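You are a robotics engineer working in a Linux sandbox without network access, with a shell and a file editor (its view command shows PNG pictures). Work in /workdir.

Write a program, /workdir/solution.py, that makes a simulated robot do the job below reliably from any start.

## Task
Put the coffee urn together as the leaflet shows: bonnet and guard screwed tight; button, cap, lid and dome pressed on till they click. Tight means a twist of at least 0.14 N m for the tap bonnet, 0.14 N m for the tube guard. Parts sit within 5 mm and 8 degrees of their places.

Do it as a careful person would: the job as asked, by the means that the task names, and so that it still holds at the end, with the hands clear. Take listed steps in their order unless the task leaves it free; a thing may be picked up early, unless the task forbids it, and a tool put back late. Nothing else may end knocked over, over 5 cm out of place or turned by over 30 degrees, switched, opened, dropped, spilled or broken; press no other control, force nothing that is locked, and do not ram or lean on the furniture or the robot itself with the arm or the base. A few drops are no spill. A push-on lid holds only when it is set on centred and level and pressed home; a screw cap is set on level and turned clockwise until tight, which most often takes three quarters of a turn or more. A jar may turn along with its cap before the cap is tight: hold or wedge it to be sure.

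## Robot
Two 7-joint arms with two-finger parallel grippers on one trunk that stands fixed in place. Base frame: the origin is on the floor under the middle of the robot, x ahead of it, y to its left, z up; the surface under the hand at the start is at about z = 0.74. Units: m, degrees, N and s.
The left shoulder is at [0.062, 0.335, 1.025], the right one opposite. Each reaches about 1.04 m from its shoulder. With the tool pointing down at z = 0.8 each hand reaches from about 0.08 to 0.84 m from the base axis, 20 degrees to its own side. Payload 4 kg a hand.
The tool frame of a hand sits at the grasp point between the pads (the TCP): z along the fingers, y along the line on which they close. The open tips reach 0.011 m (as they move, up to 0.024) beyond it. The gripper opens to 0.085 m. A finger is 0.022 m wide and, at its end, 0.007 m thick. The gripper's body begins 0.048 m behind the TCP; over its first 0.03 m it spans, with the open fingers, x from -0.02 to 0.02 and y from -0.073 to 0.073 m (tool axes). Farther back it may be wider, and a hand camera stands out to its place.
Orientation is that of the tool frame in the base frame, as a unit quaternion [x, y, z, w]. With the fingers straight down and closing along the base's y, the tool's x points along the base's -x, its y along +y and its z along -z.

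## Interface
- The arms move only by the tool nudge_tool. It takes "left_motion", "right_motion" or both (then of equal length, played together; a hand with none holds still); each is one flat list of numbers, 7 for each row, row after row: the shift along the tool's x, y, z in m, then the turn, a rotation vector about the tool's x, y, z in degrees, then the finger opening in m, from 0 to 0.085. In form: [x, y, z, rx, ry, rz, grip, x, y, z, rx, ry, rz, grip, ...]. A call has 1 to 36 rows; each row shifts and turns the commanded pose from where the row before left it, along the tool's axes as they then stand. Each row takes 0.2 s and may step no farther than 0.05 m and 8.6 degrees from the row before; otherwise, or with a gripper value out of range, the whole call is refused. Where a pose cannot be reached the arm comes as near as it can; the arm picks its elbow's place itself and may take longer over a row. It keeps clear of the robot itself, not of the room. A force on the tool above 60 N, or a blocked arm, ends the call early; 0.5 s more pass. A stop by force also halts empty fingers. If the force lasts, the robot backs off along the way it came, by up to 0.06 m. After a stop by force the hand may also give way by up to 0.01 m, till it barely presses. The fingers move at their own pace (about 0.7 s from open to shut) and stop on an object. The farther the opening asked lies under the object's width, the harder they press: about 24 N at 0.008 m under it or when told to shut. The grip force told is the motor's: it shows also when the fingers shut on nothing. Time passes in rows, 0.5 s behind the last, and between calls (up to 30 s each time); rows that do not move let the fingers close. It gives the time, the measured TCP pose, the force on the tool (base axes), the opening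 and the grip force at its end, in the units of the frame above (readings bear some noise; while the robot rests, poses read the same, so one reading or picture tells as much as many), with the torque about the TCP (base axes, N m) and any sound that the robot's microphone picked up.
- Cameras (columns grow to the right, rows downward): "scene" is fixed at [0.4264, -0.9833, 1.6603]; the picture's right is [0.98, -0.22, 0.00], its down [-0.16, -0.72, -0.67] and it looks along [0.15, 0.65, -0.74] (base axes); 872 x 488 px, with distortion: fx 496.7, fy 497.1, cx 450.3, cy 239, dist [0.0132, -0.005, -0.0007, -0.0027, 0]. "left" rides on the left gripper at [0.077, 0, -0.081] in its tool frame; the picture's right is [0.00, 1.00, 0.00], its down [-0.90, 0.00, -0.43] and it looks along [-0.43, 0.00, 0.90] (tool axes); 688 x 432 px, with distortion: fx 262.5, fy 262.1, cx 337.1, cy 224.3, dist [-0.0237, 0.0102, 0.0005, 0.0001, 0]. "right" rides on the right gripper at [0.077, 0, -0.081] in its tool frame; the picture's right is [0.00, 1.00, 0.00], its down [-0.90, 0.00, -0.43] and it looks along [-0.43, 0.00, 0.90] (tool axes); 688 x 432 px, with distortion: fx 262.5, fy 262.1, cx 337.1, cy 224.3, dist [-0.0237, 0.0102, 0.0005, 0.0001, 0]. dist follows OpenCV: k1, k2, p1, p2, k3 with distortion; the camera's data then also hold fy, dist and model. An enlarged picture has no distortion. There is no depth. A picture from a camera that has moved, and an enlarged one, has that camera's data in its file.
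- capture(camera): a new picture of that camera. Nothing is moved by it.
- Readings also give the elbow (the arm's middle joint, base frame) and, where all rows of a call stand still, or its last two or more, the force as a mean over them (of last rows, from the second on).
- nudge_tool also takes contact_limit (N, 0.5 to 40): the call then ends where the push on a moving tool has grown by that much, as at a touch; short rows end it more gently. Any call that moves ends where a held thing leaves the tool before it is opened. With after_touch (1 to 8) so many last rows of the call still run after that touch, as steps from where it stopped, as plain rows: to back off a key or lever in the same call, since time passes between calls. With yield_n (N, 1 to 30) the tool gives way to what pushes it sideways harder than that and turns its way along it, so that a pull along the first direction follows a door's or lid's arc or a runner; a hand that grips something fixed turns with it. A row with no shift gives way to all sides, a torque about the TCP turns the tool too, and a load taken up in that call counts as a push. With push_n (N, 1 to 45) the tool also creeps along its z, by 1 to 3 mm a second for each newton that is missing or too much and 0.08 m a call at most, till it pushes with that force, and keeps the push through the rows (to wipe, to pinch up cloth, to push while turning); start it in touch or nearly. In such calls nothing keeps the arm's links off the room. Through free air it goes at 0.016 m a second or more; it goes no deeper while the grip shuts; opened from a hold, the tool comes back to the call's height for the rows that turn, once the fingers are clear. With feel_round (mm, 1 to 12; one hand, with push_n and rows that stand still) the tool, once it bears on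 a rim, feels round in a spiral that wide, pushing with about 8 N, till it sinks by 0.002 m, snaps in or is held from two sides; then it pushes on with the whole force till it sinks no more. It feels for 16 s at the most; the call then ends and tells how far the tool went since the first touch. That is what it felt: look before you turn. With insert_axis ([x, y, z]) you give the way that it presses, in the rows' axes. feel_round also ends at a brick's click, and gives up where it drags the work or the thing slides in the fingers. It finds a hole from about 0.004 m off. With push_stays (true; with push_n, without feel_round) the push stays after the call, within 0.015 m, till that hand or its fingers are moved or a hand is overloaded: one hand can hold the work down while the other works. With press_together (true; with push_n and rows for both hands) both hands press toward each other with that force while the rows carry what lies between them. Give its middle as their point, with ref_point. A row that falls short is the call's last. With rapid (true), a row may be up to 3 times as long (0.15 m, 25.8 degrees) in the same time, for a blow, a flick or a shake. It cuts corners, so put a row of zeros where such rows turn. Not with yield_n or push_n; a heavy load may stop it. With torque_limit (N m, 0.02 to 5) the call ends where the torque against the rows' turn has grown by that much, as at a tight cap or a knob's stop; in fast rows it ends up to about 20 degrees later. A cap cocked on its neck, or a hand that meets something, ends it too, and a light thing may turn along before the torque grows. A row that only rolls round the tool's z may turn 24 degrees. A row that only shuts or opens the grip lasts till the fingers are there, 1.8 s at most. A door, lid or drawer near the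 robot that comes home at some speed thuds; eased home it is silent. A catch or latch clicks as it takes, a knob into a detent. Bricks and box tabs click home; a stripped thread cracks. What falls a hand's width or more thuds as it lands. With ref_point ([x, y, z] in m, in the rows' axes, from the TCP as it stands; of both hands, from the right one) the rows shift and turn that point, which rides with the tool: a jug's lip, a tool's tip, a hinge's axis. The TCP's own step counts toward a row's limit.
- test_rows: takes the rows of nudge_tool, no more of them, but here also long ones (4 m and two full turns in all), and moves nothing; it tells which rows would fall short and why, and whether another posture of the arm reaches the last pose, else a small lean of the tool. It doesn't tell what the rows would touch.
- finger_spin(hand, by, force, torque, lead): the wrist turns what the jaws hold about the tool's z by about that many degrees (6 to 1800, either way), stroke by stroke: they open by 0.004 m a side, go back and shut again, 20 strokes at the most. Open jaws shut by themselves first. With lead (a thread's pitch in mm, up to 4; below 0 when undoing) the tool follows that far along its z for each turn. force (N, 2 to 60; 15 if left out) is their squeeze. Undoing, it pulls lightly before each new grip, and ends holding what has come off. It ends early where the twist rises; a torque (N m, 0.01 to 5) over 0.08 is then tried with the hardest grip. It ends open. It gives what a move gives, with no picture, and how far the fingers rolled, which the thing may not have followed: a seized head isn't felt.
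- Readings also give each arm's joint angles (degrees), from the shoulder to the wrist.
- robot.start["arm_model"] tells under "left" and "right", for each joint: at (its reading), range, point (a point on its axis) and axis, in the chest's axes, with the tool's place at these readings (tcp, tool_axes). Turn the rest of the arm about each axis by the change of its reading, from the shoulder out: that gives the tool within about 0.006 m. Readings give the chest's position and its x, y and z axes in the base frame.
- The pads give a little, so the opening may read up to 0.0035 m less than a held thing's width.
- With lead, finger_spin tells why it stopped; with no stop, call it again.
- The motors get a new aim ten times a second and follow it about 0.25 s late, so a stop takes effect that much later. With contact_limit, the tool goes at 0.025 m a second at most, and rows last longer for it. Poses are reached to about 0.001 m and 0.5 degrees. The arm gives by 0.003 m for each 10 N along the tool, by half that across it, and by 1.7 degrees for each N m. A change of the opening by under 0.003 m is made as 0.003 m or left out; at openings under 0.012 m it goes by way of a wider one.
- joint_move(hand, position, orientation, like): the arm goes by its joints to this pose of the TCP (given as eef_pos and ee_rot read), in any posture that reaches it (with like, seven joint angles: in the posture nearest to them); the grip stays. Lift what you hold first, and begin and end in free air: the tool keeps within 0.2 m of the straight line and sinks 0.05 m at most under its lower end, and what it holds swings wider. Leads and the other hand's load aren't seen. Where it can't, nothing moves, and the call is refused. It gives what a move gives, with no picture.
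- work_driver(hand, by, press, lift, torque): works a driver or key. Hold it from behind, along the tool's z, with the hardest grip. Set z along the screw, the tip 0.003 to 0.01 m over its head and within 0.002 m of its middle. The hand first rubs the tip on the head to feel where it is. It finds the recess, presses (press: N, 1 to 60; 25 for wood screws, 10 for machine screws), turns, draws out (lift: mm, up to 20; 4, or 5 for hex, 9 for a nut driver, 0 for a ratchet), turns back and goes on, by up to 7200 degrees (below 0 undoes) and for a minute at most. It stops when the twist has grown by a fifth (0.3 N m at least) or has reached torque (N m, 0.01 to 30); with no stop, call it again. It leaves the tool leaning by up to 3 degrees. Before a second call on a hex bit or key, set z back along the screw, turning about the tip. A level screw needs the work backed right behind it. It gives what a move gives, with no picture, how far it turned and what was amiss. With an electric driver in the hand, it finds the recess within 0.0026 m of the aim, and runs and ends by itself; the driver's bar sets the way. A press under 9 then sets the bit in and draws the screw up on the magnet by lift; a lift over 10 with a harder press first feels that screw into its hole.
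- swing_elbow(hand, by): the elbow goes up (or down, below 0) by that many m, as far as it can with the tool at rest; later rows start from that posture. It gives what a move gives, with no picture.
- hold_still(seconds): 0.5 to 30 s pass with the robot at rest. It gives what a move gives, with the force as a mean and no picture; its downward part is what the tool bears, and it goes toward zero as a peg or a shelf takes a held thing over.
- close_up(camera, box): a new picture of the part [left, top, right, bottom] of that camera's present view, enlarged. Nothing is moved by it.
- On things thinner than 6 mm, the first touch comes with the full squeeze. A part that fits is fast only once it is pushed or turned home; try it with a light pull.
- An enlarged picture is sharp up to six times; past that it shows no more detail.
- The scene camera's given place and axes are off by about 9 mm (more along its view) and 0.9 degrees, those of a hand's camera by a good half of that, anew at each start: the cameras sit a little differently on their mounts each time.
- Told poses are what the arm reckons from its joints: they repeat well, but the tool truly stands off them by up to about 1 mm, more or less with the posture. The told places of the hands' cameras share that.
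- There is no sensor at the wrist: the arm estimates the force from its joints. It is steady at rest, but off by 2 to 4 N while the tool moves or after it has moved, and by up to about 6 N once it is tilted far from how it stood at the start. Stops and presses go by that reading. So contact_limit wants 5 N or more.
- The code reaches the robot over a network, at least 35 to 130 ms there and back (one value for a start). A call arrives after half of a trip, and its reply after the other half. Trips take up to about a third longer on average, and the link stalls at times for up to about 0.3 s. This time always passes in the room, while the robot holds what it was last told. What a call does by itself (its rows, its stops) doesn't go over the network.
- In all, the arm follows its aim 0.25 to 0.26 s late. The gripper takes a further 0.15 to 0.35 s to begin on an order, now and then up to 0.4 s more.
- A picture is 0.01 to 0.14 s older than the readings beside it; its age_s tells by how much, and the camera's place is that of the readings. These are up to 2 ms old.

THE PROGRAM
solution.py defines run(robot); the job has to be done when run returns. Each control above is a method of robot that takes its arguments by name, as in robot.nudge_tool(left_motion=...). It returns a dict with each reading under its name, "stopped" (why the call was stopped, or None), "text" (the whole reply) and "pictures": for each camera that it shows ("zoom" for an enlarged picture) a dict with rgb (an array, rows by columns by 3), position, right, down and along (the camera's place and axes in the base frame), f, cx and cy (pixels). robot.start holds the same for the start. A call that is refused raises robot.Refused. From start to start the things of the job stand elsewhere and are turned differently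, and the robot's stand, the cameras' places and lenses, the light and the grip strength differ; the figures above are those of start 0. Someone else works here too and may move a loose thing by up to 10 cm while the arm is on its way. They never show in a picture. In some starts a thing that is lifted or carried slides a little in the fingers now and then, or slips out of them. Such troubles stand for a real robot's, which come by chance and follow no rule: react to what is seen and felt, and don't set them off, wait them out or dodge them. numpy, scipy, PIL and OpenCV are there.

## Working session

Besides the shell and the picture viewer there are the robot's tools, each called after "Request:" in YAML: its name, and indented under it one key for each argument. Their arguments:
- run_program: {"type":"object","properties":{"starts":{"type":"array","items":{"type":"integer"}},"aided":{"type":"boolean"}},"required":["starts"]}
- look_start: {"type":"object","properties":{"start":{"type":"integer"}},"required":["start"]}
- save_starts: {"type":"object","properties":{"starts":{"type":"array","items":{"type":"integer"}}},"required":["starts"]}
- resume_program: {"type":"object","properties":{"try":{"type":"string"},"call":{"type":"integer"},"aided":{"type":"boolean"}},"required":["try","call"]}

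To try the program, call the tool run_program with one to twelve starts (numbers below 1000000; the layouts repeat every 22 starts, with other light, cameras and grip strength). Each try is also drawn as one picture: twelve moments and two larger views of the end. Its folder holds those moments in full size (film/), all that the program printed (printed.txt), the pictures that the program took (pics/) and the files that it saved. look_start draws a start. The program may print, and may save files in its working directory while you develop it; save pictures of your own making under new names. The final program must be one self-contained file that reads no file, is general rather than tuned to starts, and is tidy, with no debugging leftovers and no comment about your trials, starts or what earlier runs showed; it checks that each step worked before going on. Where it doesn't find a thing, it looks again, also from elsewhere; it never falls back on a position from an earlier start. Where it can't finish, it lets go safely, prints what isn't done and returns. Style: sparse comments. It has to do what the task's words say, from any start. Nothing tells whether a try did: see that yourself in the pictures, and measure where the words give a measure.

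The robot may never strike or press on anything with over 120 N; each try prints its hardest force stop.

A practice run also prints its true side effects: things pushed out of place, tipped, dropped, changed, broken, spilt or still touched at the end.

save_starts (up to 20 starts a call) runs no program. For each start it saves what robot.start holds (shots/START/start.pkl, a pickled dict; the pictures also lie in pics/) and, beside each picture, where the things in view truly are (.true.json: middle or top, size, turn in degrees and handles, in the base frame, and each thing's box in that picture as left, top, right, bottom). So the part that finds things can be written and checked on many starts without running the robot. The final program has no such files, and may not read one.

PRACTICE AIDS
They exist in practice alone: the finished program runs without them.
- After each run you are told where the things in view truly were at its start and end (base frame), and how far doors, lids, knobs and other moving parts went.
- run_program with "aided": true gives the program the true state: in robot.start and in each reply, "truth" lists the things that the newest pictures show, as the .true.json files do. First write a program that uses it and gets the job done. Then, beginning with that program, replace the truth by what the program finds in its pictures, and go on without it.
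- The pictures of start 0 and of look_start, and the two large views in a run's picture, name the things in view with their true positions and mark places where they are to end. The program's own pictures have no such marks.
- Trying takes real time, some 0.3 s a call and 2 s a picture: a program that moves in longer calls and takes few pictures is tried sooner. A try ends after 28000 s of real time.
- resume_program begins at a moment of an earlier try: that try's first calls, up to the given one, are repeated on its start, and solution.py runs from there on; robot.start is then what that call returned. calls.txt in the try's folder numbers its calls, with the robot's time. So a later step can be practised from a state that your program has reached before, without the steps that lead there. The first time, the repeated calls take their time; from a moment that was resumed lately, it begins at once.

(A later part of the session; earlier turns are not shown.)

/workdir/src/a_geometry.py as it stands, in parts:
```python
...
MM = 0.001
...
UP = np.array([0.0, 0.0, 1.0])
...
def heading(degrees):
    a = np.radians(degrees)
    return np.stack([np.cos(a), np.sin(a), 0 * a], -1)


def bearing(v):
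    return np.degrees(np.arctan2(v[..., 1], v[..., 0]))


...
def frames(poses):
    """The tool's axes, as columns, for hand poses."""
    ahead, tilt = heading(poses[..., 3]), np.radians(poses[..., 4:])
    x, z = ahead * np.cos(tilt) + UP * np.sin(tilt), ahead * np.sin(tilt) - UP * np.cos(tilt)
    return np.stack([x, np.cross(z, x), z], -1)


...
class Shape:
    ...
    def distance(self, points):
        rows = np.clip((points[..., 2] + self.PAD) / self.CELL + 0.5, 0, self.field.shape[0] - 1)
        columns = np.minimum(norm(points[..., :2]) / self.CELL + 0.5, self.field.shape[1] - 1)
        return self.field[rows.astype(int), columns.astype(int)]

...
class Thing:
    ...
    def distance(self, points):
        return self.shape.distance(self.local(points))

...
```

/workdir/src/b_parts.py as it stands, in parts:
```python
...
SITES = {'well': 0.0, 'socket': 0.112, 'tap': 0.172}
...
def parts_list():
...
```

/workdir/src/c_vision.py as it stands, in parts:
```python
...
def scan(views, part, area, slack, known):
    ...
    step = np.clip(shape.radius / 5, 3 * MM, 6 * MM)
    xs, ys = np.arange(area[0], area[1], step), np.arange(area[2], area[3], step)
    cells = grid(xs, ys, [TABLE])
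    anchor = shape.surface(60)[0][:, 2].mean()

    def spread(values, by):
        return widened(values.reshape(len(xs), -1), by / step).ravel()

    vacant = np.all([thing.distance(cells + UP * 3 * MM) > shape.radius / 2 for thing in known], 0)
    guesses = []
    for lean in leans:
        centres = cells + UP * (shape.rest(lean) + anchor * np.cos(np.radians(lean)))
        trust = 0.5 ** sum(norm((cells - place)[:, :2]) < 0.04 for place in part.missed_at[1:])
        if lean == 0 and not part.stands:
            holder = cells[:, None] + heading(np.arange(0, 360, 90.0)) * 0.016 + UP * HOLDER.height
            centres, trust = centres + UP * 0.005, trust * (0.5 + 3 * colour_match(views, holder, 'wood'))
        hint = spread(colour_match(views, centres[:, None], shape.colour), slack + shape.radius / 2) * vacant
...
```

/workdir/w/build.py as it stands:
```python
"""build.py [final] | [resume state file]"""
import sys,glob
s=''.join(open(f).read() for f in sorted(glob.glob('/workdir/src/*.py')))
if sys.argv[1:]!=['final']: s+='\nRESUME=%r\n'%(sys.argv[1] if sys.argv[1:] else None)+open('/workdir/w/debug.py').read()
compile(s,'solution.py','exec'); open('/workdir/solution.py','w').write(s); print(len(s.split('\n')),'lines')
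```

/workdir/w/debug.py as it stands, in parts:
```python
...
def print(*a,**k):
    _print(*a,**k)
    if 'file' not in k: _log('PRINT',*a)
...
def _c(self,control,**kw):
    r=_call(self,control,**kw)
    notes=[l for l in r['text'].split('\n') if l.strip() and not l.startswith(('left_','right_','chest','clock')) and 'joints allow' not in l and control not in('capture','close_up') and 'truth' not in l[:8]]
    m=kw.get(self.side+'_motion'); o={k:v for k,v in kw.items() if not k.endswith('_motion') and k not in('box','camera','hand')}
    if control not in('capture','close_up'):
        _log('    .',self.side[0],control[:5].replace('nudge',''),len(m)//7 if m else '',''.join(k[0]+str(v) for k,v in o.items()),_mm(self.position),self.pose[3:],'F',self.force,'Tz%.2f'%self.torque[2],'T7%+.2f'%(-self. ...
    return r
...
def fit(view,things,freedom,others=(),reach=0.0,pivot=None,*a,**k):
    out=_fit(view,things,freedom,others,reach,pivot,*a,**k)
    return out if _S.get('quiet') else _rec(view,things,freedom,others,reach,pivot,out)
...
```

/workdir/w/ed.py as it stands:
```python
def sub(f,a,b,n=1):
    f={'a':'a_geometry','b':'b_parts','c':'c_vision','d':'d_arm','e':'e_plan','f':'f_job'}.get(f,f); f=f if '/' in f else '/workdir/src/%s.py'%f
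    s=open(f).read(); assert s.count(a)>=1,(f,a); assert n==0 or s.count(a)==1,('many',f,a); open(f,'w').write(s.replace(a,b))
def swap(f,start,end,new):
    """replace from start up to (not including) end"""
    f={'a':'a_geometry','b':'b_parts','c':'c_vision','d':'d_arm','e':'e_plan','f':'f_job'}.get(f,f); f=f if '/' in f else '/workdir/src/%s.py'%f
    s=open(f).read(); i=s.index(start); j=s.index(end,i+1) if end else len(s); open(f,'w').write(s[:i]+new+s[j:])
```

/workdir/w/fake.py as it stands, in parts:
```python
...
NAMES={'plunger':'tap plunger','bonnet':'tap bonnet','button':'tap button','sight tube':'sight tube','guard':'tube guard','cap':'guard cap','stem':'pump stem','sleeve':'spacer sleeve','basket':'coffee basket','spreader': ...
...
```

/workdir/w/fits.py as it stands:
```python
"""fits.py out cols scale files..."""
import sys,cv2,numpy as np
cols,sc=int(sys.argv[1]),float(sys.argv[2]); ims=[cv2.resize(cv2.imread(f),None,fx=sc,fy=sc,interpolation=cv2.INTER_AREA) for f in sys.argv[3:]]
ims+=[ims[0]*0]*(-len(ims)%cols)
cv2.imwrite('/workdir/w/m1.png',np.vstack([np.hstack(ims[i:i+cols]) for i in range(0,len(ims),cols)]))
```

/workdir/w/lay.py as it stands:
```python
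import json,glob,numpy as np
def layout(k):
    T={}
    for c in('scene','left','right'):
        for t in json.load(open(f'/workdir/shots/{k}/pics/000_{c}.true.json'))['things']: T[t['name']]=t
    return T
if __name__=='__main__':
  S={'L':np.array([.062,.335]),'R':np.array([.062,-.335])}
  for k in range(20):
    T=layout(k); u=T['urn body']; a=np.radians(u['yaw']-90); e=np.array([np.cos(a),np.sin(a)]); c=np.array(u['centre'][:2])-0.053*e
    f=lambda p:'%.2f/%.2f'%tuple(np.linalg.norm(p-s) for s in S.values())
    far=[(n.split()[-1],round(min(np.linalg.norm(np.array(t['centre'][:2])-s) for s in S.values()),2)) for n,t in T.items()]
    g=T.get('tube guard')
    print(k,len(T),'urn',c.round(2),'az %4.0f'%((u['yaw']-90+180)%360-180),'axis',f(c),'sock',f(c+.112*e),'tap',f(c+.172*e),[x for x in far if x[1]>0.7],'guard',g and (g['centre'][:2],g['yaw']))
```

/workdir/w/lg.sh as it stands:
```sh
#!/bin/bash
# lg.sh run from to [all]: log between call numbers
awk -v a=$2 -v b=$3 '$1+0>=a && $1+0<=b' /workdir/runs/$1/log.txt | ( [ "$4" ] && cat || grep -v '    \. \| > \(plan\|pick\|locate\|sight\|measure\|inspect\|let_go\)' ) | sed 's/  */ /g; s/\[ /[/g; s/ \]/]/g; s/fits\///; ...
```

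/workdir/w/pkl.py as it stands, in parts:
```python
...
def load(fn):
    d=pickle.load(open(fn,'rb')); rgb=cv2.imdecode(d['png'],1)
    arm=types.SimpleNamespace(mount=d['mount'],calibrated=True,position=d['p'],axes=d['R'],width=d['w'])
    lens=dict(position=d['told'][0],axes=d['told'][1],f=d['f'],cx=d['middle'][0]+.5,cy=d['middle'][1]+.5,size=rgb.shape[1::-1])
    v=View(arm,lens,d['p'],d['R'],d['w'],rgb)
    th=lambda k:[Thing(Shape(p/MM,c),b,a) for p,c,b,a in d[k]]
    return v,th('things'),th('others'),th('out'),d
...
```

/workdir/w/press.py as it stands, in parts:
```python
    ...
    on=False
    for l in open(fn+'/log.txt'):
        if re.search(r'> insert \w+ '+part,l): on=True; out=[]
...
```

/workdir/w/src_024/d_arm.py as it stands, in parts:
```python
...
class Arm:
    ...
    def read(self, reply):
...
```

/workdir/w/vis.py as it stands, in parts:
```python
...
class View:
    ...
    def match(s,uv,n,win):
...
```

```bash
cd /workdir; python3 - <<'E'
exec(open('/workdir/w/ed.py').read())
sub('c',"thing.distance(cells + UP * 3 * MM)","thing.distance(cells + UP * 6 * MM)")
E
python3 w/build.py
```

```text
1734 lines
```

Request:
run_program:
  starts: [29,36,31,32,35,37,38,39]
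  aided: true

```text
start 29: the program ran to its end; ended at 864 s after 567 calls; force stops 0; side effects: none; picture: runs/025_start29/film.png
truly, at the start (base frame, m): urn body middle [0.691, -0.149, 0.842], turned -93.0 degrees; tap plunger middle [0.578, -0.415, 0.765], turned 136.0 degrees; sight tube middle [0.605, -0.497, 0.787], turned -55.0 degrees; pump stem middle [0.504, -0.196, 0.804], turned -146.0 degrees; spacer sleeve middle [0.687, -0.341, 0.75], turned 5.0 degrees; coffee basket middle [0.748, 0.088, 0.76], turned -114.0 degrees; spreader plate middle [0.742, 0.275, 0.749], turned 47.0 degrees; tap bonnet middle [0.493, -0.377, 0.747], turned -151.0 degrees; tap button middle [0.444, -0.216, 0.749], turned 87.0 degrees; tube guard middle [0.451, -0.503, 0.752], turned 20.0 degrees; guard cap middle [0.696, -0.437, 0.747], turned -154.0 degrees; urn lid middle [0.495, 0.234, 0.76], turned -85.0 degrees; lid dome middle [0.623, 0.013, 0.754], turned 101.0 degrees; tube holder middle [0.605, -0.497, 0.751], turned -55.0 degrees
truly, at the end (base frame, m): urn body middle [0.688, -0.15, 0.842], turned -94.0 degrees; sight tube middle [0.629, -0.145, 0.878], turned -35.0 degrees; pump stem middle [0.742, -0.153, 0.872], turned -90.0 degrees; spacer sleeve middle [0.742, -0.153, 0.871], turned -40.0 degrees; coffee basket middle [0.742, -0.153, 0.901], turned -131.0 degrees; spreader plate middle [0.742, -0.153, 0.93], turned 25.0 degrees; tap bonnet middle [0.57, -0.14, 0.843], turned -111.0 degrees; tap button middle [0.57, -0.14, 0.867], turned 120.0 degrees; tube guard middle [0.63, -0.145, 0.88], turned 121.0 degrees; guard cap middle [0.63, -0.145, 0.924], turned -125.0 degrees; urn lid middle [0.742, -0.154, 0.958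], turned -152.0 degrees; lid dome middle [0.742, -0.154, 0.983], turned 39.0 degrees; tube holder middle [0.605, -0.497, 0.751], turned -55.0 degrees
Trying again: the sight tube slipped out of the fingers.
The urn is together.
calls 567, robot time 864, cpu 57, mem 393 MB

start 36: the program ran to its end; ended at 1198 s after 798 calls; force stops 0; side effects: none; picture: runs/025_start36/film.png
truly, at the start (base frame, m): urn body middle [0.589, -0.233, 0.842], turned 178.0 degrees; tap plunger middle [0.602, -0.416, 0.765], turned -31.0 degrees; sight tube middle [0.51, -0.411, 0.787], turned -78.0 degrees; pump stem middle [0.37, -0.376, 0.804], turned -133.0 degrees; spacer sleeve middle [0.618, -0.53, 0.75], turned -44.0 degrees; coffee basket middle [0.795, -0.042, 0.76], turned 98.0 degrees; spreader plate middle [0.831, 0.195, 0.749], turned -57.0 degrees; tap bonnet middle [0.677, -0.408, 0.747], turned -74.0 degrees; tap button middle [0.383, -0.232, 0.749], turned -16.0 degrees; tube guard middle [0.596, -0.604, 0.752], turned 91.0 degrees; guard cap middle [0.507, -0.551, 0.747], turned -113.0 degrees; urn lid middle [0.492, 0.179, 0.76], turned -105.0 degrees; lid dome middle [0.482, 0.015, 0.754], turned 110.0 degrees; tube holder middle [0.51, -0.411, 0.751], turned -78.0 degrees; leaflet middle [0.861, -0.509, 0.873], turned -90.0 degrees
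truly, at the end (base frame, m): urn body middle [0.583, -0.229, 0.842], turned 178.0 degrees; sight tube middle [0.585, -0.17, 0.878], turned 84.0 degrees; pump stem middle [0.582, -0.283, 0.872], turned -120.0 degrees; coffee basket middle [0.582, -0.283, 0.901], turned 30.0 degrees; spreader plate middle [0.582, -0.283, 0.93], turned 165.0 degrees; tap bonnet middle [0.587, -0.11, 0.843], turned -20.0 degrees; tap button middle [0.587, -0.111, 0.867], turned -26.0 degrees; tube guard middle [0.585, -0.17, 0.88], turned -10.0 degrees; guard cap middle [0.585, -0.17, 0.924], turned -39.0 degrees; urn lid middle [0.581, -0.282, 0.958], turned -150.0 degrees; lid dome middle [0.581, -0.282, 0.983], turned 84.0 degrees; tube holder middle [0.51, -0.411, 0.751], turned -78.0 degrees
Trying again: the urn is not where it was.
Trying again: the urn is not where it was.
Trying again: the urn is not where it was.
Trying again: the urn is not where it was.
Trying again: the urn is not where it was.
Trying again: the urn is not where it was.
Trying again: the spreader slipped out of the fingers.
The urn is together.
calls 798, robot time 1198, cpu 87, mem 378 MB

start 31: the program ran to its end; ended at 784 s after 510 calls; force stops 0; side effects: none; picture: runs/025_start31/film.png
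truly, at the start (base frame, m): urn body middle [0.577, -0.069, 0.842], turned -91.0 degrees; tap plunger middle [0.562, -0.28, 0.765], turned 13.0 degrees; sight tube middle [0.712, -0.381, 0.787], turned -99.0 degrees; pump stem middle [0.541, -0.232, 0.804], turned 98.0 degrees; spacer sleeve middle [0.554, -0.362, 0.75], turned -168.0 degrees; coffee basket middle [0.718, 0.155, 0.76], turned 89.0 degrees; spreader plate middle [0.654, 0.317, 0.749], turned 38.0 degrees; tap bonnet middle [0.426, -0.297, 0.747], turned -70.0 degrees; tap button middle [0.443, -0.35, 0.749], turned 10.0 degrees; tube guard middle [0.492, -0.477, 0.752], turned -56.0 degrees; guard cap middle [0.628, -0.326, 0.747], turned 20.0 degrees; urn lid middle [0.428, 0.271, 0.76], turned 52.0 degrees; lid dome middle [0.398, 0.072, 0.754], turned -94.0 degrees; tube holder middle [0.712, -0.381, 0.751], turned -99.0 degrees
truly, at the end (base frame, m): urn body middle [0.571, -0.071, 0.842], turned -91.0 degrees; tap plunger middle [0.452, -0.07, 0.843], turned 74.0 degrees; sight tube middle [0.513, -0.071, 0.878], turned -94.0 degrees; pump stem middle [0.625, -0.073, 0.872], turned 66.0 degrees; spacer sleeve middle [0.625, -0.072, 0.871], turned -142.0 degrees; coffee basket middle [0.625, -0.072, 0.901], turned 114.0 degrees; spreader plate middle [0.624, -0.072, 0.93], turned 48.0 degrees; tap bonnet middle [0.452, -0.07, 0.843], turned -40.0 degrees; tap button middle [0.452, -0.07, 0.867], turned 46.0 degrees; tube guard middle [0.512, -0.071, 0.88], turned 153.0 degrees; guard cap middle [0.512, -0.071, 0.924], turned 49.0 degrees; urn lid middle [0.624, -0.072, 0.958], turned 100.0 degrees; lid dome middle [0.624, -0.072, 0.983], turned 166.0 degrees
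The urn is together.
calls 510, robot time 784, cpu 51, mem 377 MB

start 32: the program ran to its end; ended at 1035 s after 699 calls; force stops 0; side effects: none; picture: runs/025_start32/film.png
truly, at the start (base frame, m): urn body middle [0.638, -0.055, 0.842], turned 92.0 degrees; tap plunger middle [0.475, -0.459, 0.765], turned -60.0 degrees; sight tube middle [0.616, -0.309, 0.787], turned -123.0 degrees; pump stem middle [0.567, -0.212, 0.804], turned -30.0 degrees; spacer sleeve middle [0.693, -0.238, 0.75], turned 69.0 degrees; coffee basket middle [0.856, 0.152, 0.76], turned -6.0 degrees; spreader plate middle [0.779, 0.396, 0.749], turned -36.0 degrees; tap bonnet middle [0.445, -0.36, 0.747], turned 153.0 degrees; tap button middle [0.792, -0.482, 0.749], turned -81.0 degrees; tube guard middle [0.656, -0.417, 0.752], turned 86.0 degrees; guard cap middle [0.588, -0.535, 0.747], turned -85.0 degrees; urn lid middle [0.508, 0.225, 0.76], turned 46.0 degrees; lid dome middle [0.416, -0.008, 0.754], turned 56.0 degrees; tube holder middle [0.616, -0.309, 0.751], turned -123.0 degrees
truly, at the end (base frame, m): urn body middle [0.642, -0.053, 0.842], turned 88.0 degrees; sight tube middle [0.701, -0.055, 0.878], turned -162.0 degrees; pump stem middle [0.589, -0.053, 0.872], turned -47.0 degrees; coffee basket middle [0.589, -0.052, 0.901], turned -29.0 degrees; spreader plate middle [0.588, -0.052, 0.93], turned -77.0 degrees; tap bonnet middle [0.761, -0.057, 0.843], turned 115.0 degrees; tap button middle [0.761, -0.057, 0.867], turned -79.0 degrees; tube guard middle [0.701, -0.055, 0.88], turned 138.0 degrees; guard cap middle [0.701, -0.055, 0.924], turned 20.0 degrees; urn lid middle [0.589, -0.052, 0.958], turned 114.0 degrees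; lid dome middle [0.589, -0.052, 0.983], turned 42.0 degrees; tube holder middle [0.616, -0.309, 0.751], turned -123.0 degrees
Trying again: the urn is not where it was.
Trying again: the urn is not where it was.
The urn is together.
calls 699, robot time 1035, cpu 65, mem 378 MB

start 35: the program ran to its end; ended at 1024 s after 628 calls; force stops 0; side effects: none; picture: runs/025_start35/film.png
truly, at the start (base frame, m): urn body middle [0.667, -0.174, 0.842], turned -170.0 degrees; tap plunger middle [0.403, -0.562, 0.765], turned -106.0 degrees; sight tube middle [0.605, -0.477, 0.787], turned -65.0 degrees; pump stem middle [0.698, -0.409, 0.804], turned 19.0 degrees; spacer sleeve middle [0.423, -0.234, 0.75], turned -29.0 degrees; coffee basket middle [0.746, 0.085, 0.76], turned -83.0 degrees; spreader plate middle [0.724, 0.296, 0.749], turned 112.0 degrees; tap bonnet middle [0.577, -0.357, 0.747], turned -17.0 degrees; tap button middle [0.692, -0.476, 0.749], turned -159.0 degrees; tube guard middle [0.486, -0.4, 0.752], turned 18.0 degrees; guard cap middle [0.47, -0.271, 0.747], turned 90.0 degrees; urn lid middle [0.484, 0.149, 0.76], turned -126.0 degrees; lid dome middle [0.42, -0.028, 0.754], turned -164.0 degrees; tube holder middle [0.605, -0.477, 0.751], turned -65.0 degrees; leaflet middle [0.852, -0.555, 0.873], turned -90.0 degrees
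truly, at the end (base frame, m): urn body middle [0.662, -0.167, 0.842], turned -173.0 degrees; sight tube middle [0.654, -0.109, 0.878], turned 28.0 degrees; pump stem middle [0.67, -0.22, 0.872], turned 36.0 degrees; spacer sleeve middle [0.67, -0.22, 0.871], turned -130.0 degrees; coffee basket middle [0.67, -0.22, 0.901], turned -88.0 degrees; spreader plate middle [0.669, -0.221, 0.93], turned 14.0 degrees; tap bonnet middle [0.647, -0.05, 0.843], turned 61.0 degrees; tap button middle [0.647, -0.05, 0.867], turned -93.0 degrees; tube guard middle [0.655, -0.109, 0.88], turned -144.0 degrees; guard cap middle [0.655, -0.109, 0.924], turned 42.0 degrees; urn lid middle [0.669, -0.22, 0.958], turned -164.0 degrees; lid dome middle [0.669, -0.22, 0.983], turned -104.0 degrees; tube holder middle [0.604, -0.477, 0.751], turned -65.0 degrees
The urn is together.
calls 628, robot time 1024, cpu 68, mem 379 MB

start 37: the program ran to its end; ended at 988 s after 628 calls; force stops 0; side effects: none; picture: runs/025_start37/film.png
truly, at the start (base frame, m): urn body middle [0.646, -0.146, 0.842], turned -91.0 degrees; tap plunger middle [0.437, -0.199, 0.765], turned -66.0 degrees; sight tube middle [0.568, -0.392, 0.787], turned -72.0 degrees; pump stem middle [0.587, -0.314, 0.804], turned -164.0 degrees; spacer sleeve middle [0.48, -0.449, 0.75], turned -36.0 degrees; coffee basket middle [0.528, 0.061, 0.76], turned -123.0 degrees; spreader plate middle [0.726, 0.262, 0.749], turned 100.0 degrees; tap bonnet middle [0.697, -0.555, 0.747], turned -20.0 degrees; tap button middle [0.721, -0.373, 0.749], turned 123.0 degrees; tube guard middle [0.437, -0.282, 0.752], turned 115.0 degrees; guard cap middle [0.369, -0.15, 0.747], turned 125.0 degrees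; urn lid middle [0.486, 0.299, 0.76], turned 103.0 degrees; lid dome middle [0.392, 0.001, 0.754], turned -155.0 degrees; tube holder middle [0.568, -0.392, 0.751], turned -72.0 degrees
truly, at the end (base frame, m): urn body middle [0.644, -0.149, 0.842], turned -92.0 degrees; tap plunger middle [0.526, -0.145, 0.843], turned -20.0 degrees; sight tube middle [0.586, -0.147, 0.878], turned -61.0 degrees; pump stem middle [0.697, -0.151, 0.872], turned 150.0 degrees; spacer sleeve middle [0.697, -0.151, 0.871], turned -16.0 degrees; coffee basket middle [0.696, -0.151, 0.901], turned 176.0 degrees; spreader plate middle [0.696, -0.152, 0.93], turned 103.0 degrees; tap bonnet middle [0.525, -0.145, 0.843], turned -24.0 degrees; tap button middle [0.526, -0.145, 0.867], turned 149.0 degrees; tube guard middle [0.585, -0.147, 0.88], turned -69.0 degrees; guard cap middle [0.585, -0.147, 0.924], turned 114.0 degrees; urn lid middle [0.697, -0.151, 0.958], turned 111.0 degrees; lid dome middle [0.697, -0.151, 0.983], turned 86.0 degrees; tube holder middle [0.568, -0.392, 0.751], turned -72.0 degrees
Trying again: the sleeve slipped out of the fingers.
Trying again: the lid is not where it was.
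Trying again: the lid slipped out of the fingers.
The urn is together.
calls 628, robot time 988, cpu 69, mem 384 MB

start 38: the program ran to its end; ended at 903 s after 573 calls; force stops 0; side effects: none; picture: runs/025_start38/film.png
truly, at the start (base frame, m): urn body middle [0.612, -0.005, 0.842], turned -89.0 degrees; tap plunger middle [0.661, -0.313, 0.765], turned 174.0 degrees; sight tube middle [0.6, -0.33, 0.787], turned -69.0 degrees; pump stem middle [0.775, -0.167, 0.804], turned 67.0 degrees; spacer sleeve middle [0.448, -0.306, 0.75], turned 75.0 degrees; coffee basket middle [0.664, 0.204, 0.76], turned -11.0 degrees; spreader plate middle [0.765, 0.405, 0.749], turned -101.0 degrees; tap bonnet middle [0.528, -0.33, 0.747], turned 10.0 degrees; tap button middle [0.694, -0.157, 0.749], turned 67.0 degrees; tube guard middle [0.414, -0.181, 0.752], turned 39.0 degrees; guard cap middle [0.758, -0.266, 0.747], turned -118.0 degrees; urn lid middle [0.553, 0.406, 0.76], turned 48.0 degrees; lid dome middle [0.544, 0.166, 0.754], turned 128.0 degrees; tube holder middle [0.6, -0.33, 0.751], turned -69.0 degrees
truly, at the end (base frame, m): urn body middle [0.609, -0.01, 0.842], turned -93.0 degrees; tap plunger middle [0.491, -0.004, 0.843], turned -157.0 degrees; sight tube middle [0.55, -0.007, 0.878], turned -67.0 degrees; spacer sleeve middle [0.662, -0.013, 0.871], turned -148.0 degrees; coffee basket middle [0.662, -0.012, 0.901], turned 40.0 degrees; spreader plate middle [0.662, -0.012, 0.93], turned -142.0 degrees; tap bonnet middle [0.49, -0.004, 0.843], turned 44.0 degrees; tap button middle [0.491, -0.004, 0.867], turned 102.0 degrees; tube guard middle [0.55, -0.007, 0.88], turned 162.0 degrees; guard cap middle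 [0.55, -0.007, 0.924], turned -91.0 degrees; urn lid middle [0.662, -0.012, 0.958], turned 78.0 degrees; lid dome middle [0.662, -0.012, 0.983], turned 43.0 degrees; tube holder middle [0.6, -0.329, 0.751], turned -69.0 degrees
Trying again: the fingers missed the button.
Trying again: the button is not where it was.
Trying again: the basket slipped out of the fingers.
The urn is together.
calls 573, robot time 903, cpu 59, mem 373 MB

start 39: the program ran to its end; ended at 1030 s after 662 calls; force stops 0; side effects: none; picture: runs/025_start39/film.png
truly, at the start (base frame, m): urn body middle [0.737, -0.173, 0.842], turned 84.0 degrees; tap plunger middle [0.579, -0.635, 0.765], turned 145.0 degrees; sight tube middle [0.566, -0.436, 0.787], turned -106.0 degrees; pump stem middle [0.695, -0.349, 0.804], turned 84.0 degrees; spacer sleeve middle [0.537, -0.269, 0.75], turned 138.0 degrees; coffee basket middle [0.493, -0.033, 0.76], turned 0.0 degrees; spreader plate middle [0.737, 0.109, 0.749], turned 101.0 degrees; tap bonnet middle [0.497, -0.331, 0.747], turned -57.0 degrees; tap button middle [0.73, -0.53, 0.749], turned -113.0 degrees; tube guard middle [0.561, -0.54, 0.752], turned -122.0 degrees; guard cap middle [0.49, -0.483, 0.747], turned -113.0 degrees; urn lid middle [0.503, 0.195, 0.76], turned -26.0 degrees; lid dome middle [0.541, -0.203, 0.754], turned 11.0 degrees
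truly, at the end (base frame, m): urn body middle [0.716, -0.173, 0.842], turned 81.0 degrees; tap plunger middle [0.833, -0.193, 0.843], turned 125.0 degrees; sight tube middle [0.774, -0.183, 0.878], turned -166.0 degrees; pump stem middle [0.663, -0.165, 0.872], turned 86.0 degrees; spacer sleeve middle [0.663, -0.165, 0.871], turned -162.0 degrees; coffee basket middle [0.663, -0.165, 0.901], turned -95.0 degrees; spreader plate middle [0.662, -0.165, 0.93], turned 84.0 degrees; tap bonnet middle [0.833, -0.193, 0.843], turned -109.0 degrees; tap button middle [0.833, -0.193, 0.867], turned -132.0 degrees; tube guard middle [0.774, -0.183, 0.88], turned -108.0 degrees; guard cap middle [0.774, -0.183, 0.924], turned -6.0 degrees; urn lid middle [0.663, -0.165, 0.958], turned -76.0 degrees; lid dome middle [0.663, -0.165, 0.983], turned -19.0 degrees; tube holder middle [0.566, -0.436, 0.751], turned -106.0 degrees
The urn is together.
calls 662, robot time 1030, cpu 61, mem 388 MB
```

```bash
cd /workdir; grep -H MARGIN runs/025_*/log.txt | sed 's/runs\///; s/\/log.txt//' | cut -c1-220; grep -B3 "PRINT Trying again: the urn" runs/025_start36/log.txt runs/025_start32/log.txt | grep "fit\|PRINT" | cut -c1-160
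```

```text
025_start29:36 t54 MARGIN urn err [6.1 1.8] 0.0  leaf [ 4. -5.]
025_start31:34 t43 MARGIN urn err [ 2.2 -5.1] -1.0  lid 41/20(basket 6) e2| leaf [-0. -5.]
025_start32:34 t42 MARGIN urn err [-0.  -0.4] 0.0  leaf [ 2. -1.]
025_start35:34 t44 MARGIN urn err [-1.2  1.8] 0.0  plung 9/2(bonnet 85) e1| lid 41/22(basket 8) e2| leaf [ 5. -4.]
025_start36:33 t40 MARGIN urn err [0.  3.2] 0.0  guard 21/1(tube 71) e8| leaf [ 2. -0.]
025_start37:34 t43 MARGIN urn err [-1.8 -5.3] 0.0  guard 23/4(body 70) e7| lid 37/22(basket 8) e1| leaf [-2.  3.]
025_start38:33 t42 MARGIN urn err [-1.6  2.5] -1.0  guard 9/6(stem 109) e1| lid 37/19(basket 13) e2| leaf [20.  5.]
025_start39:37 t56 MARGIN urn err [-1.5  0.3] 1.0  lid 37/20(basket 8) e1| leaf [ 3. -6.]
runs/025_start36/log.txt-140 t256   fit fits/012_bonnet_sight q0.18 shift [-1.2  4.3  0. ] turn 0.0
runs/025_start36/log.txt:140 t256 PRINT Trying again: the urn is not where it was.
runs/025_start36/log.txt-171 t300   fit fits/013_bonnet_sight q0.24 shift [-5.2  2.1  0. ] turn 0.0
runs/025_start36/log.txt:171 t300 PRINT Trying again: the urn is not where it was.
runs/025_start36/log.txt-205 t349   fit fits/014_bonnet_sight q0.24 shift [0.6 4.4 0. ] turn 0.0
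runs/025_start36/log.txt:205 t349 PRINT Trying again: the urn is not where it was.
runs/025_start36/log.txt-239 t398   fit fits/015_bonnet_sight q0.19 shift [-6.3  5.8  0. ] turn 0.0
runs/025_start36/log.txt:239 t398 PRINT Trying again: the urn is not where it was.
runs/025_start36/log.txt-276 t450   fit fits/016_bonnet_sight q0.17 shift [-6.   3.9  0. ] turn 0.0
runs/025_start36/log.txt:276 t450 PRINT Trying again: the urn is not where it was.
runs/025_start36/log.txt-337 t530   fit fits/018_bonnet_sight q0.18 shift [-2.3  2.   0. ] turn 0.0
runs/025_start36/log.txt:337 t530 PRINT Trying again: the urn is not where it was.
runs/025_start32/log.txt-351 t570   fit fits/034_guard_sight q0.24 shift [ 2.9 -0.8  0. ] turn 0.0
runs/025_start32/log.txt:351 t570 PRINT Trying again: the urn is not where it was.
runs/025_start32/log.txt-385 t620   fit fits/035_guard_sight q0.23 shift [2.1 4.9 0. ] turn 0.0
runs/025_start32/log.txt:385 t620 PRINT Trying again: the urn is not where it was.
```

```bash
cd /workdir; cd runs/025_start36/fits; ls | grep jpg | sed -n 8,22p | tr '\n' ' '; cd /workdir; python3 w/fits.py 3 0.66 runs/025_start36/fits/01[12347]_*.jpg runs/025_start36/fits/019_*.jpg runs/025_start32/fits/03[456]_*.jpg; W=150 w/lg.sh 025_start36 136 380 | grep "sight\|inspect" | head -30
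```

```text
008_bonnet_measure_load.jpg 009_bonnet_sight.jpg 010_bonnet_inspect.jpg 011_bonnet_sight.jpg 012_bonnet_sight.jpg 013_bonnet_sight.jpg 014_bonnet_sight.jpg 015_bonnet_sight.jpg 016_bonnet_sight.jpg 017_bonnet_sight.jpg 018_bonnet_sight.jpg 019_bonnet_sight.jpg 020_bonnet_sight.jpg 021_bonnet_inspect.jpg 022_button_locate.jpg 140 t256 fit 012_bonnet_sight q0.18 shift [-1.2 4.3 0.] turn 0.0
171 t300 fit 013_bonnet_sight q0.24 shift [-5.2 2.1 0.] turn 0.0
205 t349 fit 014_bonnet_sight q0.24 shift [0.6 4.4 0.] turn 0.0
239 t398 fit 015_bonnet_sight q0.19 shift [-6.3 5.8 0.] turn 0.0
276 t450 fit 016_bonnet_sight q0.17 shift [-6. 3.9 0.] turn 0.0
310 t499 fit 017_bonnet_sight q0.25 shift [-2.1 2. 0.] turn 0.0
310 t499 < sight urn err [-0.1 0.9] 0.7
337 t530 fit 018_bonnet_sight q0.18 shift [-2.3 2. 0.] turn 0.0
372 t579 fit 019_bonnet_sight q0.25 shift [-2.3 2.7 0.] turn 0.0
372 t579 < sight urn err [-0.3 1.6] 0.8
```

View /workdir/w/m1.png

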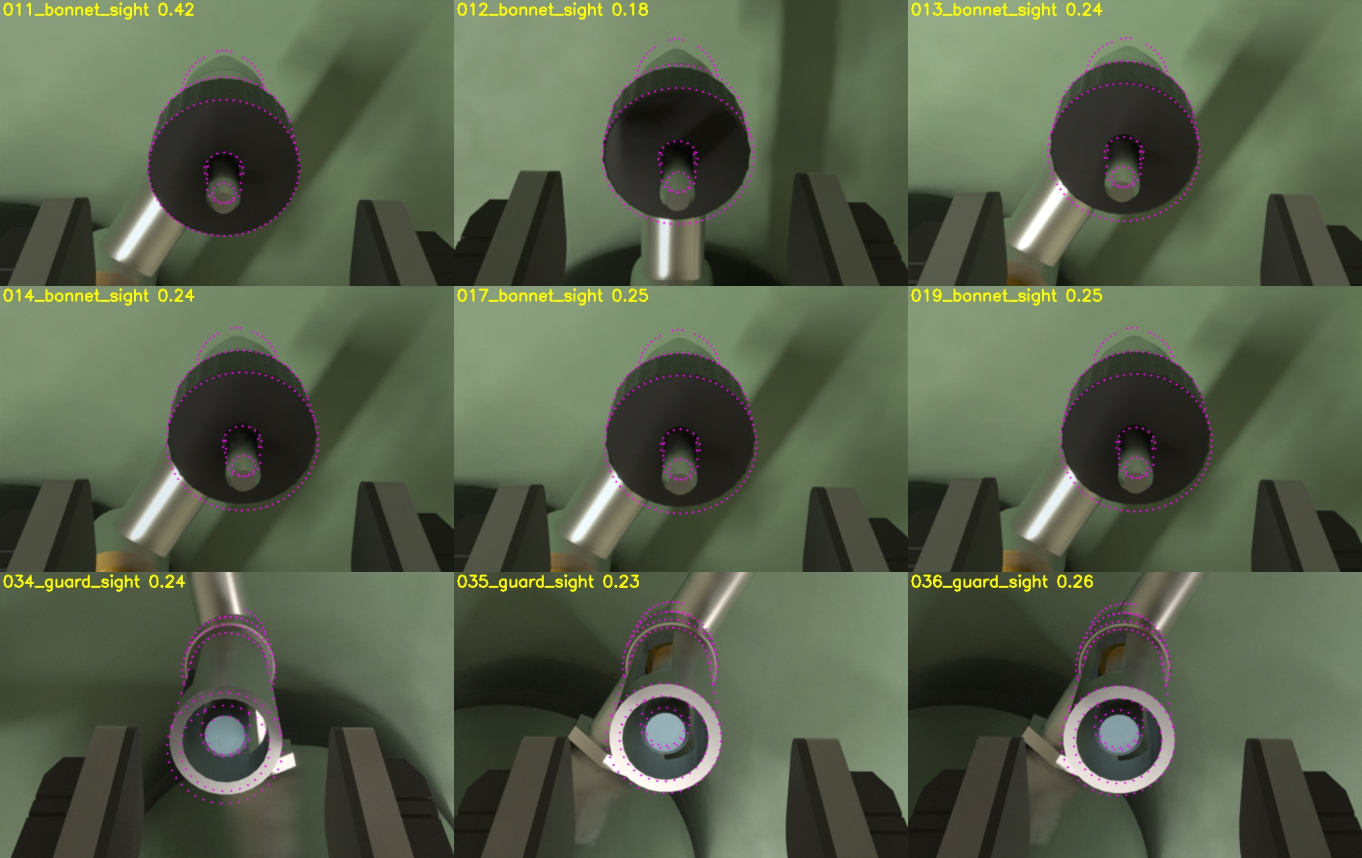

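```bash
cd /workdir; cat > w/quals.py <<'E'
import sys,re,glob,collections
Q=collections.defaultdict(list)
for f in sorted(f for a in sys.argv[1:] for f in glob.glob('/workdir/runs/%s*/log.txt'%a)):
    L=open(f).read().split('\n'); cur=[]
    for l in L:
        m=re.match(r'(\d+) t\d+ +fit fits/(\d+)_(\w+?)_(\w+) q([\d.]+)',l)
        if m: cur.append((float(m[5]),m[3],m[4],m[2]))
        m=re.match(r'(\d+) t\d+ < (locate|sight|measure_load|inspect) ',l)
        if m and cur:
            q=max(c for c in cur if c[2]==cur[-1][2]); Q[m[2],q[1]].append((q[0],f.split('/')[3].replace('_start','s')+':'+q[3])); cur=[]
        if 'PRINT' in l: cur=[]
for k,v in sorted(Q.items()):
    v.sort()
    if v[0][0]<0.42: print(k,len(v),'med %.2f'%v[len(v)//2][0],' '.join('%.2f(%s)'%x for x in v[:3]))
E
python3 w/quals.py 023 024 025
```

```text
('locate', 'basket') 25 med 0.64 0.36(023s18:057) 0.40(023s16:079) 0.46(025s36:058)
('locate', 'guard') 65 med 0.61 0.36(024s36:063) 0.40(024s33:029) 0.41(023s18:028)
('locate', 'plunger') 28 med 0.68 0.32(024s36:012) 0.35(024s36:010) 0.36(024s36:016)
('measure_load', 'bonnet') 24 med 0.72 0.32(025s38:008) 0.60(023s18:008) 0.64(023s16:008)
('measure_load', 'guard') 56 med 0.64 0.41(024s27:025) 0.42(023s16:039) 0.42(025s36:033)
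('sight', 'basket') 22 med 0.46 0.28(024s30:056) 0.32(025s32:060) 0.37(024s27:056)
('sight', 'bonnet') 75 med 0.45 0.25(024s36:038) 0.25(025s36:017) 0.25(025s36:019)
('sight', 'button') 24 med 0.51 0.40(025s32:017) 0.43(024s27:017) 0.45(023s13:017)
('sight', 'cap') 23 med 0.52 0.38(023s16:067) 0.40(025s35:045) 0.41(023s17:041)
('sight', 'dome') 22 med 0.45 0.26(024s27:071) 0.28(023s16:097) 0.28(025s36:080)
('sight', 'guard') 71 med 0.53 0.25(023s17:036) 0.25(025s36:041) 0.26(024s27:036)
('sight', 'lid') 22 med 0.52 0.41(024s30:066) 0.42(023s24:063) 0.43(023s16:092)
('sight', 'sleeve') 22 med 0.46 0.30(025s35:055) 0.38(024s33:054) 0.39(024s30:051)
('sight', 'spreader') 22 med 0.44 0.30(024s30:061) 0.34(025s32:065) 0.34(025s36:070)
('sight', 'stem') 23 med 0.46 0.39(025s38:048) 0.41(024s25:043) 0.41(024s28:045)
```

```bash
cd /workdir; python3 w/fits.py 3 0.66 runs/024_start30/fits/056_*.jpg runs/025_start32/fits/060_*.jpg runs/024_start27/fits/071_*.jpg runs/023_start16/fits/097_*.jpg runs/025_start36/fits/080_*.jpg runs/025_start35/fits/055_*.jpg runs/024_start30/fits/061_*.jpg runs/025_start38/fits/008_*.jpg runs/023_start18/fits/057_*.jpg; for x in 024_start30:056 025_start32:060 024_start27:071 023_start16:097 025_start36:080 025_start35:055 024_start30:061 025_start38:008; do grep -A1 "fits/${x#*:}_" runs/${x%:*}/log.txt | tr '\n' ' ' | sed 's/  */ /g'; echo; done
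```

```text
400 t673 fit fits/056_basket_sight q0.28 shift [-0.7 -0.4 0. ] turn 0.0 400 t673 < sight urn err [-0.7 -0.8] 1.3 cpu0.2 
589 t892 fit fits/060_basket_sight q0.32 shift [-1.4 0.2 0. ] turn 0.0 589 t892 < sight urn err [-1.9 -0.9] 0.2 cpu0.2 
523 t815 fit fits/071_dome_sight q0.26 shift [ 1.1 -0.1 0. ] turn 0.0 523 t815 < sight urn err [0.4 1.3] 1.4 cpu0.4 
673 t1122 fit fits/097_dome_sight q0.28 shift [-0.2 0.5 0. ] turn 0.0 673 t1122 < sight urn err [-1.5 1.3] 1.7 cpu0.4 
781 t1179 fit fits/080_dome_sight q0.28 shift [0.4 0.3 0. ] turn 0.0 781 t1179 < sight urn err [1.1 0.9] 1.2 cpu0.4 
467 t785 fit fits/055_sleeve_sight q0.30 shift [1.5 0.1 0. ] turn 0.0 467 t785 < sight urn err [2.4 0. ] 2.5 cpu0.2 
425 t713 fit fits/061_spreader_sight q0.30 shift [ 1. -1.5 0. ] turn 0.0 425 t713 < sight urn err [ 0.3 -2.3] 1.3 cpu0.3 
64 t109 fit fits/008_bonnet_measure_load q0.32 shift [-0.5 0.3 -0.5] turn 1.2 64 t109 < measure_load err [-0.2 -0.2 -0.7] tilt 0.6/1 cpu1.7 
```

View /workdir/w/m1.png

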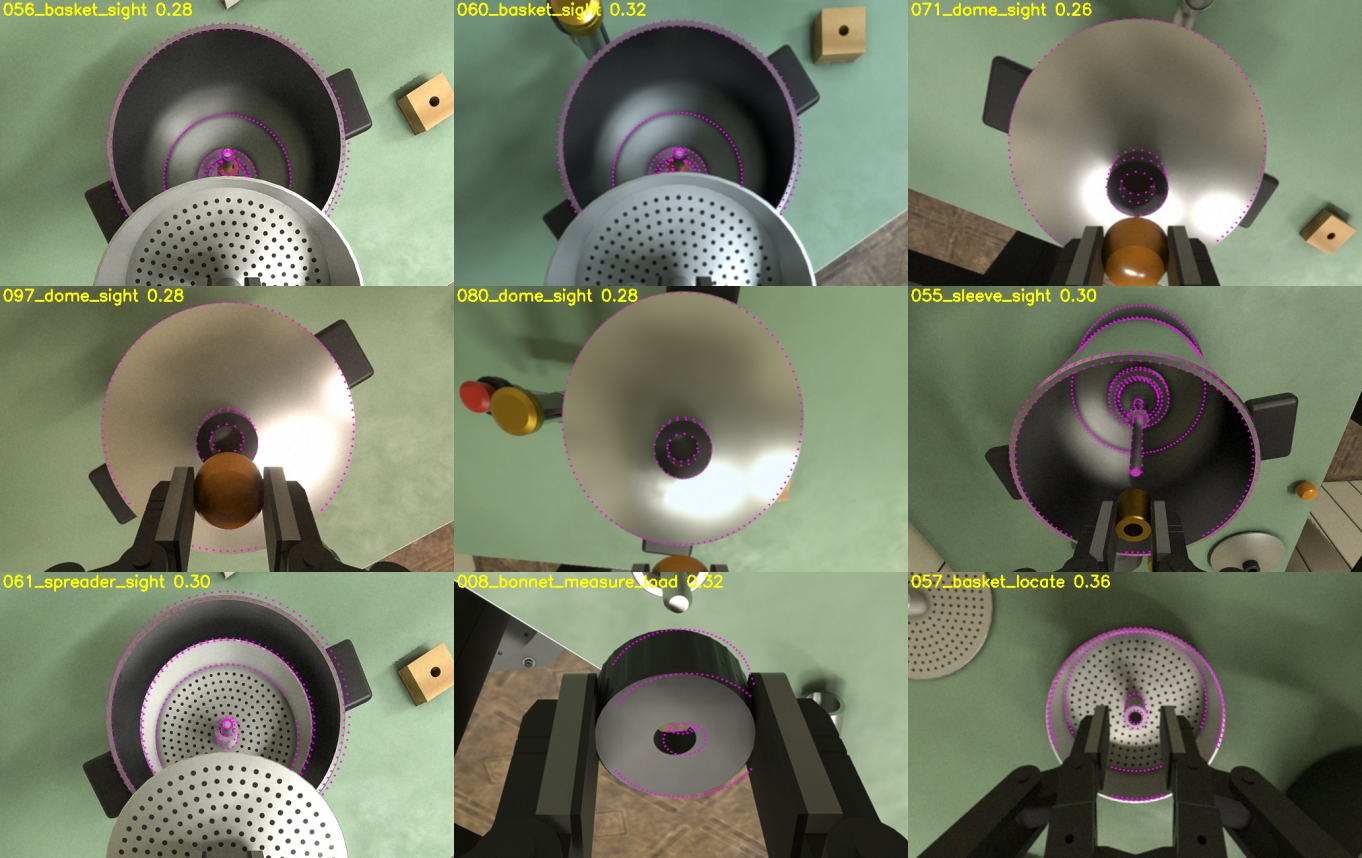

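```bash
cd /workdir; cat w/pkl.py; cat w/t_load.py; W=170 w/lg.sh 025_start38 30 33 | head; grep -n "missed the button" -B14 runs/025_start38/log.txt | cut -c1-170 | sed 's/  */ /g'
```

```text
"""load a fit pickle as a View, with the current sources"""
import glob,pickle,types,sys
exec(''.join(open(f).read() for f in sorted(glob.glob('/workdir/src/*.py'))))
np.set_printoptions(precision=1,suppress=True,linewidth=200)
def load(fn):
    d=pickle.load(open(fn,'rb')); rgb=cv2.imdecode(d['png'],1)
    arm=types.SimpleNamespace(mount=d['mount'],calibrated=True,position=d['p'],axes=d['R'],width=d['w'])
    lens=dict(position=d['told'][0],axes=d['told'][1],f=d['f'],cx=d['middle'][0]+.5,cy=d['middle'][1]+.5,size=rgb.shape[1::-1])
    v=View(arm,lens,d['p'],d['R'],d['w'],rgb)
    th=lambda k:[Thing(Shape(p/MM,c),b,a) for p,c,b,a in d[k]]
    return v,th('things'),th('others'),th('out'),d
def draw(v,things,others=(),z=1,col=(255,0,255),im=None,gamma=1):
    if im is None:
        im=cv2.resize(cv2.cvtColor(v.rgb,4),None,fx=z,fy=z,interpolation=cv2.INTER_CUBIC); im=np.uint8((im/255.)**gamma*255)
    for q in v.project(v.outline(things,others,5)[0]): cv2.circle(im,tuple(np.int32(np.clip((q+.5)*z-.5,-999,9999)*16)),12*max(1,z//2+0),col,-1,16,4)
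    return im
"""replays measure_load on the saved pictures; prints the error of the base along hand x, y, z minus the run's locate bias"""
exec(open('/workdir/w/pkl.py').read())
exec([l for l in open('/workdir/w/fake.py') if l.startswith('NAMES')][0])
P={p.name.split()[-1]:p for p in parts_list()}
for name in sys.argv[1:]:
  out=[]
  for r in sorted(glob.glob('/workdir/runs/02[1-9]*')):
    fs=sorted(glob.glob(r+'/fits/*_%s_measure_load.pkl'%name))
    fs=[f for i,f in enumerate(fs) if i==0 or int(f.split('/')[-1][:3])-int(fs[i-1].split('/')[-1][:3])>1][:2]
    for fn in fs:
        v,th,ot,o,d=load(fn); G=P[name]; t=d['truth'][NAMES[G.name]]
        arm=Arm.__new__(Arm); arm.position,arm.axes,arm.part=d['p'],d['R'],G; arm.hold(Thing(G.shape,th[0].base,th[0].axis)); arm.photograph=lambda *a:v
        j=Job.__new__(Job); j.solids=lambda *a:ot
        Q=[]; _b=best_fit
        def best_fit(*a): x=_b(*a); Q.append(x[1]); return x
        try: j.measure_load(arm)
        except Setback: pass
        best_fit=_b; b=arm.carried(); e=(b.centre-t['centre'])*1000@frames(np.array([0,0,0,bearing(d['R'][:,0]),0.]))
        out.append('%s %.1f,%.1f,%.1f t%.1f/%d q%.0f'%(r.split('/')[-1].replace('_start',':')[1:],*e,b.lean,t['tilt'],100*max(Q)))
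  print(name,' | '.join(out))
33 t42 MARGIN urn err [-1.6 2.5] -1.0 guard 9/6(stem 109) e1| lid 37/19(basket 13) e2| leaf [20. 5.]
33 t42 < survey STATE 33 urn err [-1.6 2.5] -1.0 area [390. 1100. -700. 690.] plun:2 bonn:1 butt:1 sigh:1 guar:1 cap:2 stem:2 slee:1 bask:3 spre:3 lid:2 dome:1 mounts [ar
33 t42 > install plunger
33 t42 < plan right [2.2 0.] None [37.8 0.]
181-146 t265 . r 7 [ 560.5 -287.6 248.5] [-44.4 -4.9] F [-0.3 -1. 0.3] Tz0.15 T7+0.15 w36.4 q4,31,2 
182-147 t268 . r 7 [ 692.9 -159.6 121.8] [-89.2 -10.3] F [ 0.7 -0.2 0.3] Tz-0.08 T7-0.13 w36.4 q14,55,9 
183-147 t268 > locate right button
184-148 t268 fit fits/014_button_locate q0.81 shift [ 1.8 -0.6 -0. ] turn 0.0
185-148 t268 < locate err [1.2 0.2 0.5] tilt 0.0/0 cpu0.1
186-149 t269 TRUTH moved tap button [ 694. -157. 9.] 67.0 0 -> [ 682. -171. 10.] 67.0 0
187-149 t269 . r 2 [ 694.8 -157.2 69.3] [-89.3 -9.9] F [ 0.7 -1.7 -0.9] Tz0.28 T7+0.24 w36.4 
188-150 t271 TRUTH moved tap button [ 682. -171. 10.] 67.0 0 -> [ 634. -224. 9.] 62.0 0
189-150 t271 . r 2 [ 695.2 -158.8 69.3] [-89.3 -9.8] F [ 2.3 -3.1 0.3] Tz0.18 T7+0.11 w36.4 
190-151 t273 . r 9 c6 [ 695. -159.2 29. ] [-89.3 -9.8] F [ 1. -1.3 0.8] Tz0.13 T7+0.06 w36.4 
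191-152 t274 . r 2 [ 695.5 -157.9 30.1] [-89.3 -9.8] F [ 1. -0.5 -0.8] Tz0.04 T7-0.00 w36.4 
192-153 t275 . r 1 [ 695.6 -157.9 30.3] [-89.3 -9.8] F [ 1.5 -0.6 -1.1] Tz0.03 T7-0.02 w14.3 
193-154 t276 . r 1 [ 695.6 -157.9 30.3] [-89.3 -9.8] F [ 1.6 -0.6 -0.7] Tz0.03 T7-0.03 w40.3 
194-155 t278 . r 4 [ 695.8 -158. 70.7] [-89.3 -9.8] F [ 0.9 -1.1 0. ] Tz-0.16 T7-0.20 w40.3 
195:155 t278 PRINT Trying again: the fingers missed the button.
```

```bash
cd /workdir; cat > w/t_sight.py <<'E'
exec(open('/workdir/w/pkl.py').read())
exec([l for l in open('/workdir/w/fake.py') if l.startswith('NAMES')][0])
import functools
_S=Shape; _c={}
def Shape(p,c):
    k=p.tobytes()
    if k not in _c: _c[k]=_S(p,c)
    return _c[k]
P={p.name.split()[-1]:p for p in parts_list()}
for name in sys.argv[1:]:
  R=[]
  for r in sorted(glob.glob('/workdir/runs/02[3-5]*')):
    fs=sorted(glob.glob(r+'/fits/*_%s_sight.pkl'%name))[:1]
    for fn in fs:
        v,th,ot,o,d=load(fn); u=d['truth']['urn body']; s=SITES[P[name].site]
        c=np.array(u['centre'])+(s-0.053)*heading(u['yaw']-90.)
        # camera bias from the load measured just before
        g=[f for f in sorted(glob.glob(r+'/fits/*_%s_measure_load.pkl'%name)) if f<fn][-2:]
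        dl=max((pickle.load(open(f,'rb')) for f in g),key=lambda d:d['q']); pr,_,b,a=dl['out'][0]
        bias=b+a*pr[:,1].max()/2-dl['truth'][NAMES[P[name].name]]['centre']
        if len(th)>1: c=np.array(d['truth'][NAMES[[p for p in P.values() if np.allclose(p.shape.profile.shape,th[-1].shape.profile.shape) and np.allclose(p.shape.profile,th[-1].shape.profile,atol=0.0008)][0].name]]['centre'])
        row=[]
        for fz in (0.00001,0.0007,0.002):
            m,q=fit(v,th,np.eye(6)[:3]*[[0.004],[0.004],[fz]],ot,0.012)
            row.append([*((m[0].base-c-bias)[:2]*1000@frames(np.array([0,0,0,bearing(d['R'][:,0]),0.]))[:2,:2]),(m[0].base-th[0].base)[2]*1000,q])
        R.append(row)
  R=np.array(R)
  for k in range(3): print(name,k,'mean',R[:,k,:3].mean(0),'sd',R[:,k,:3].std(0).round(2),'max',np.abs(R[:,k,:3]).max(0),'q med %.2f min %.2f'%(np.median(R[:,k,3]),R[:,k,3].min()))
E
(python3 w/t_sight.py plunger bonnet button tube guard cap > /tmp/a.txt 2>&1 & python3 w/t_sight.py stem sleeve basket spreader lid dome >/tmp/b.txt 2>&1 & wait); cat /tmp/a.txt /tmp/b.txt
```

```text
Traceback (most recent call last):
  File "/workdir/w/t_sight.py", line 9, in <module>
    P={p.name.split()[-1]:p for p in parts_list()}
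                                     ~~~~~~~~~~^^
  File "<string>", line 327, in parts_list
  File "<string>", line 290, in __init__
  File "/workdir/w/t_sight.py", line 6, in Shape
    k=p.tobytes()
      ^^^^^^^^^
AttributeError: 'list' object has no attribute 'tobytes'
Traceback (most recent call last):
  File "/workdir/w/t_sight.py", line 9, in <module>
    P={p.name.split()[-1]:p for p in parts_list()}
                                     ~~~~~~~~~~^^
  File "<string>", line 327, in parts_list
  File "<string>", line 290, in __init__
  File "/workdir/w/t_sight.py", line 6, in Shape
    k=p.tobytes()
      ^^^^^^^^^
AttributeError: 'list' object has no attribute 'tobytes'
```

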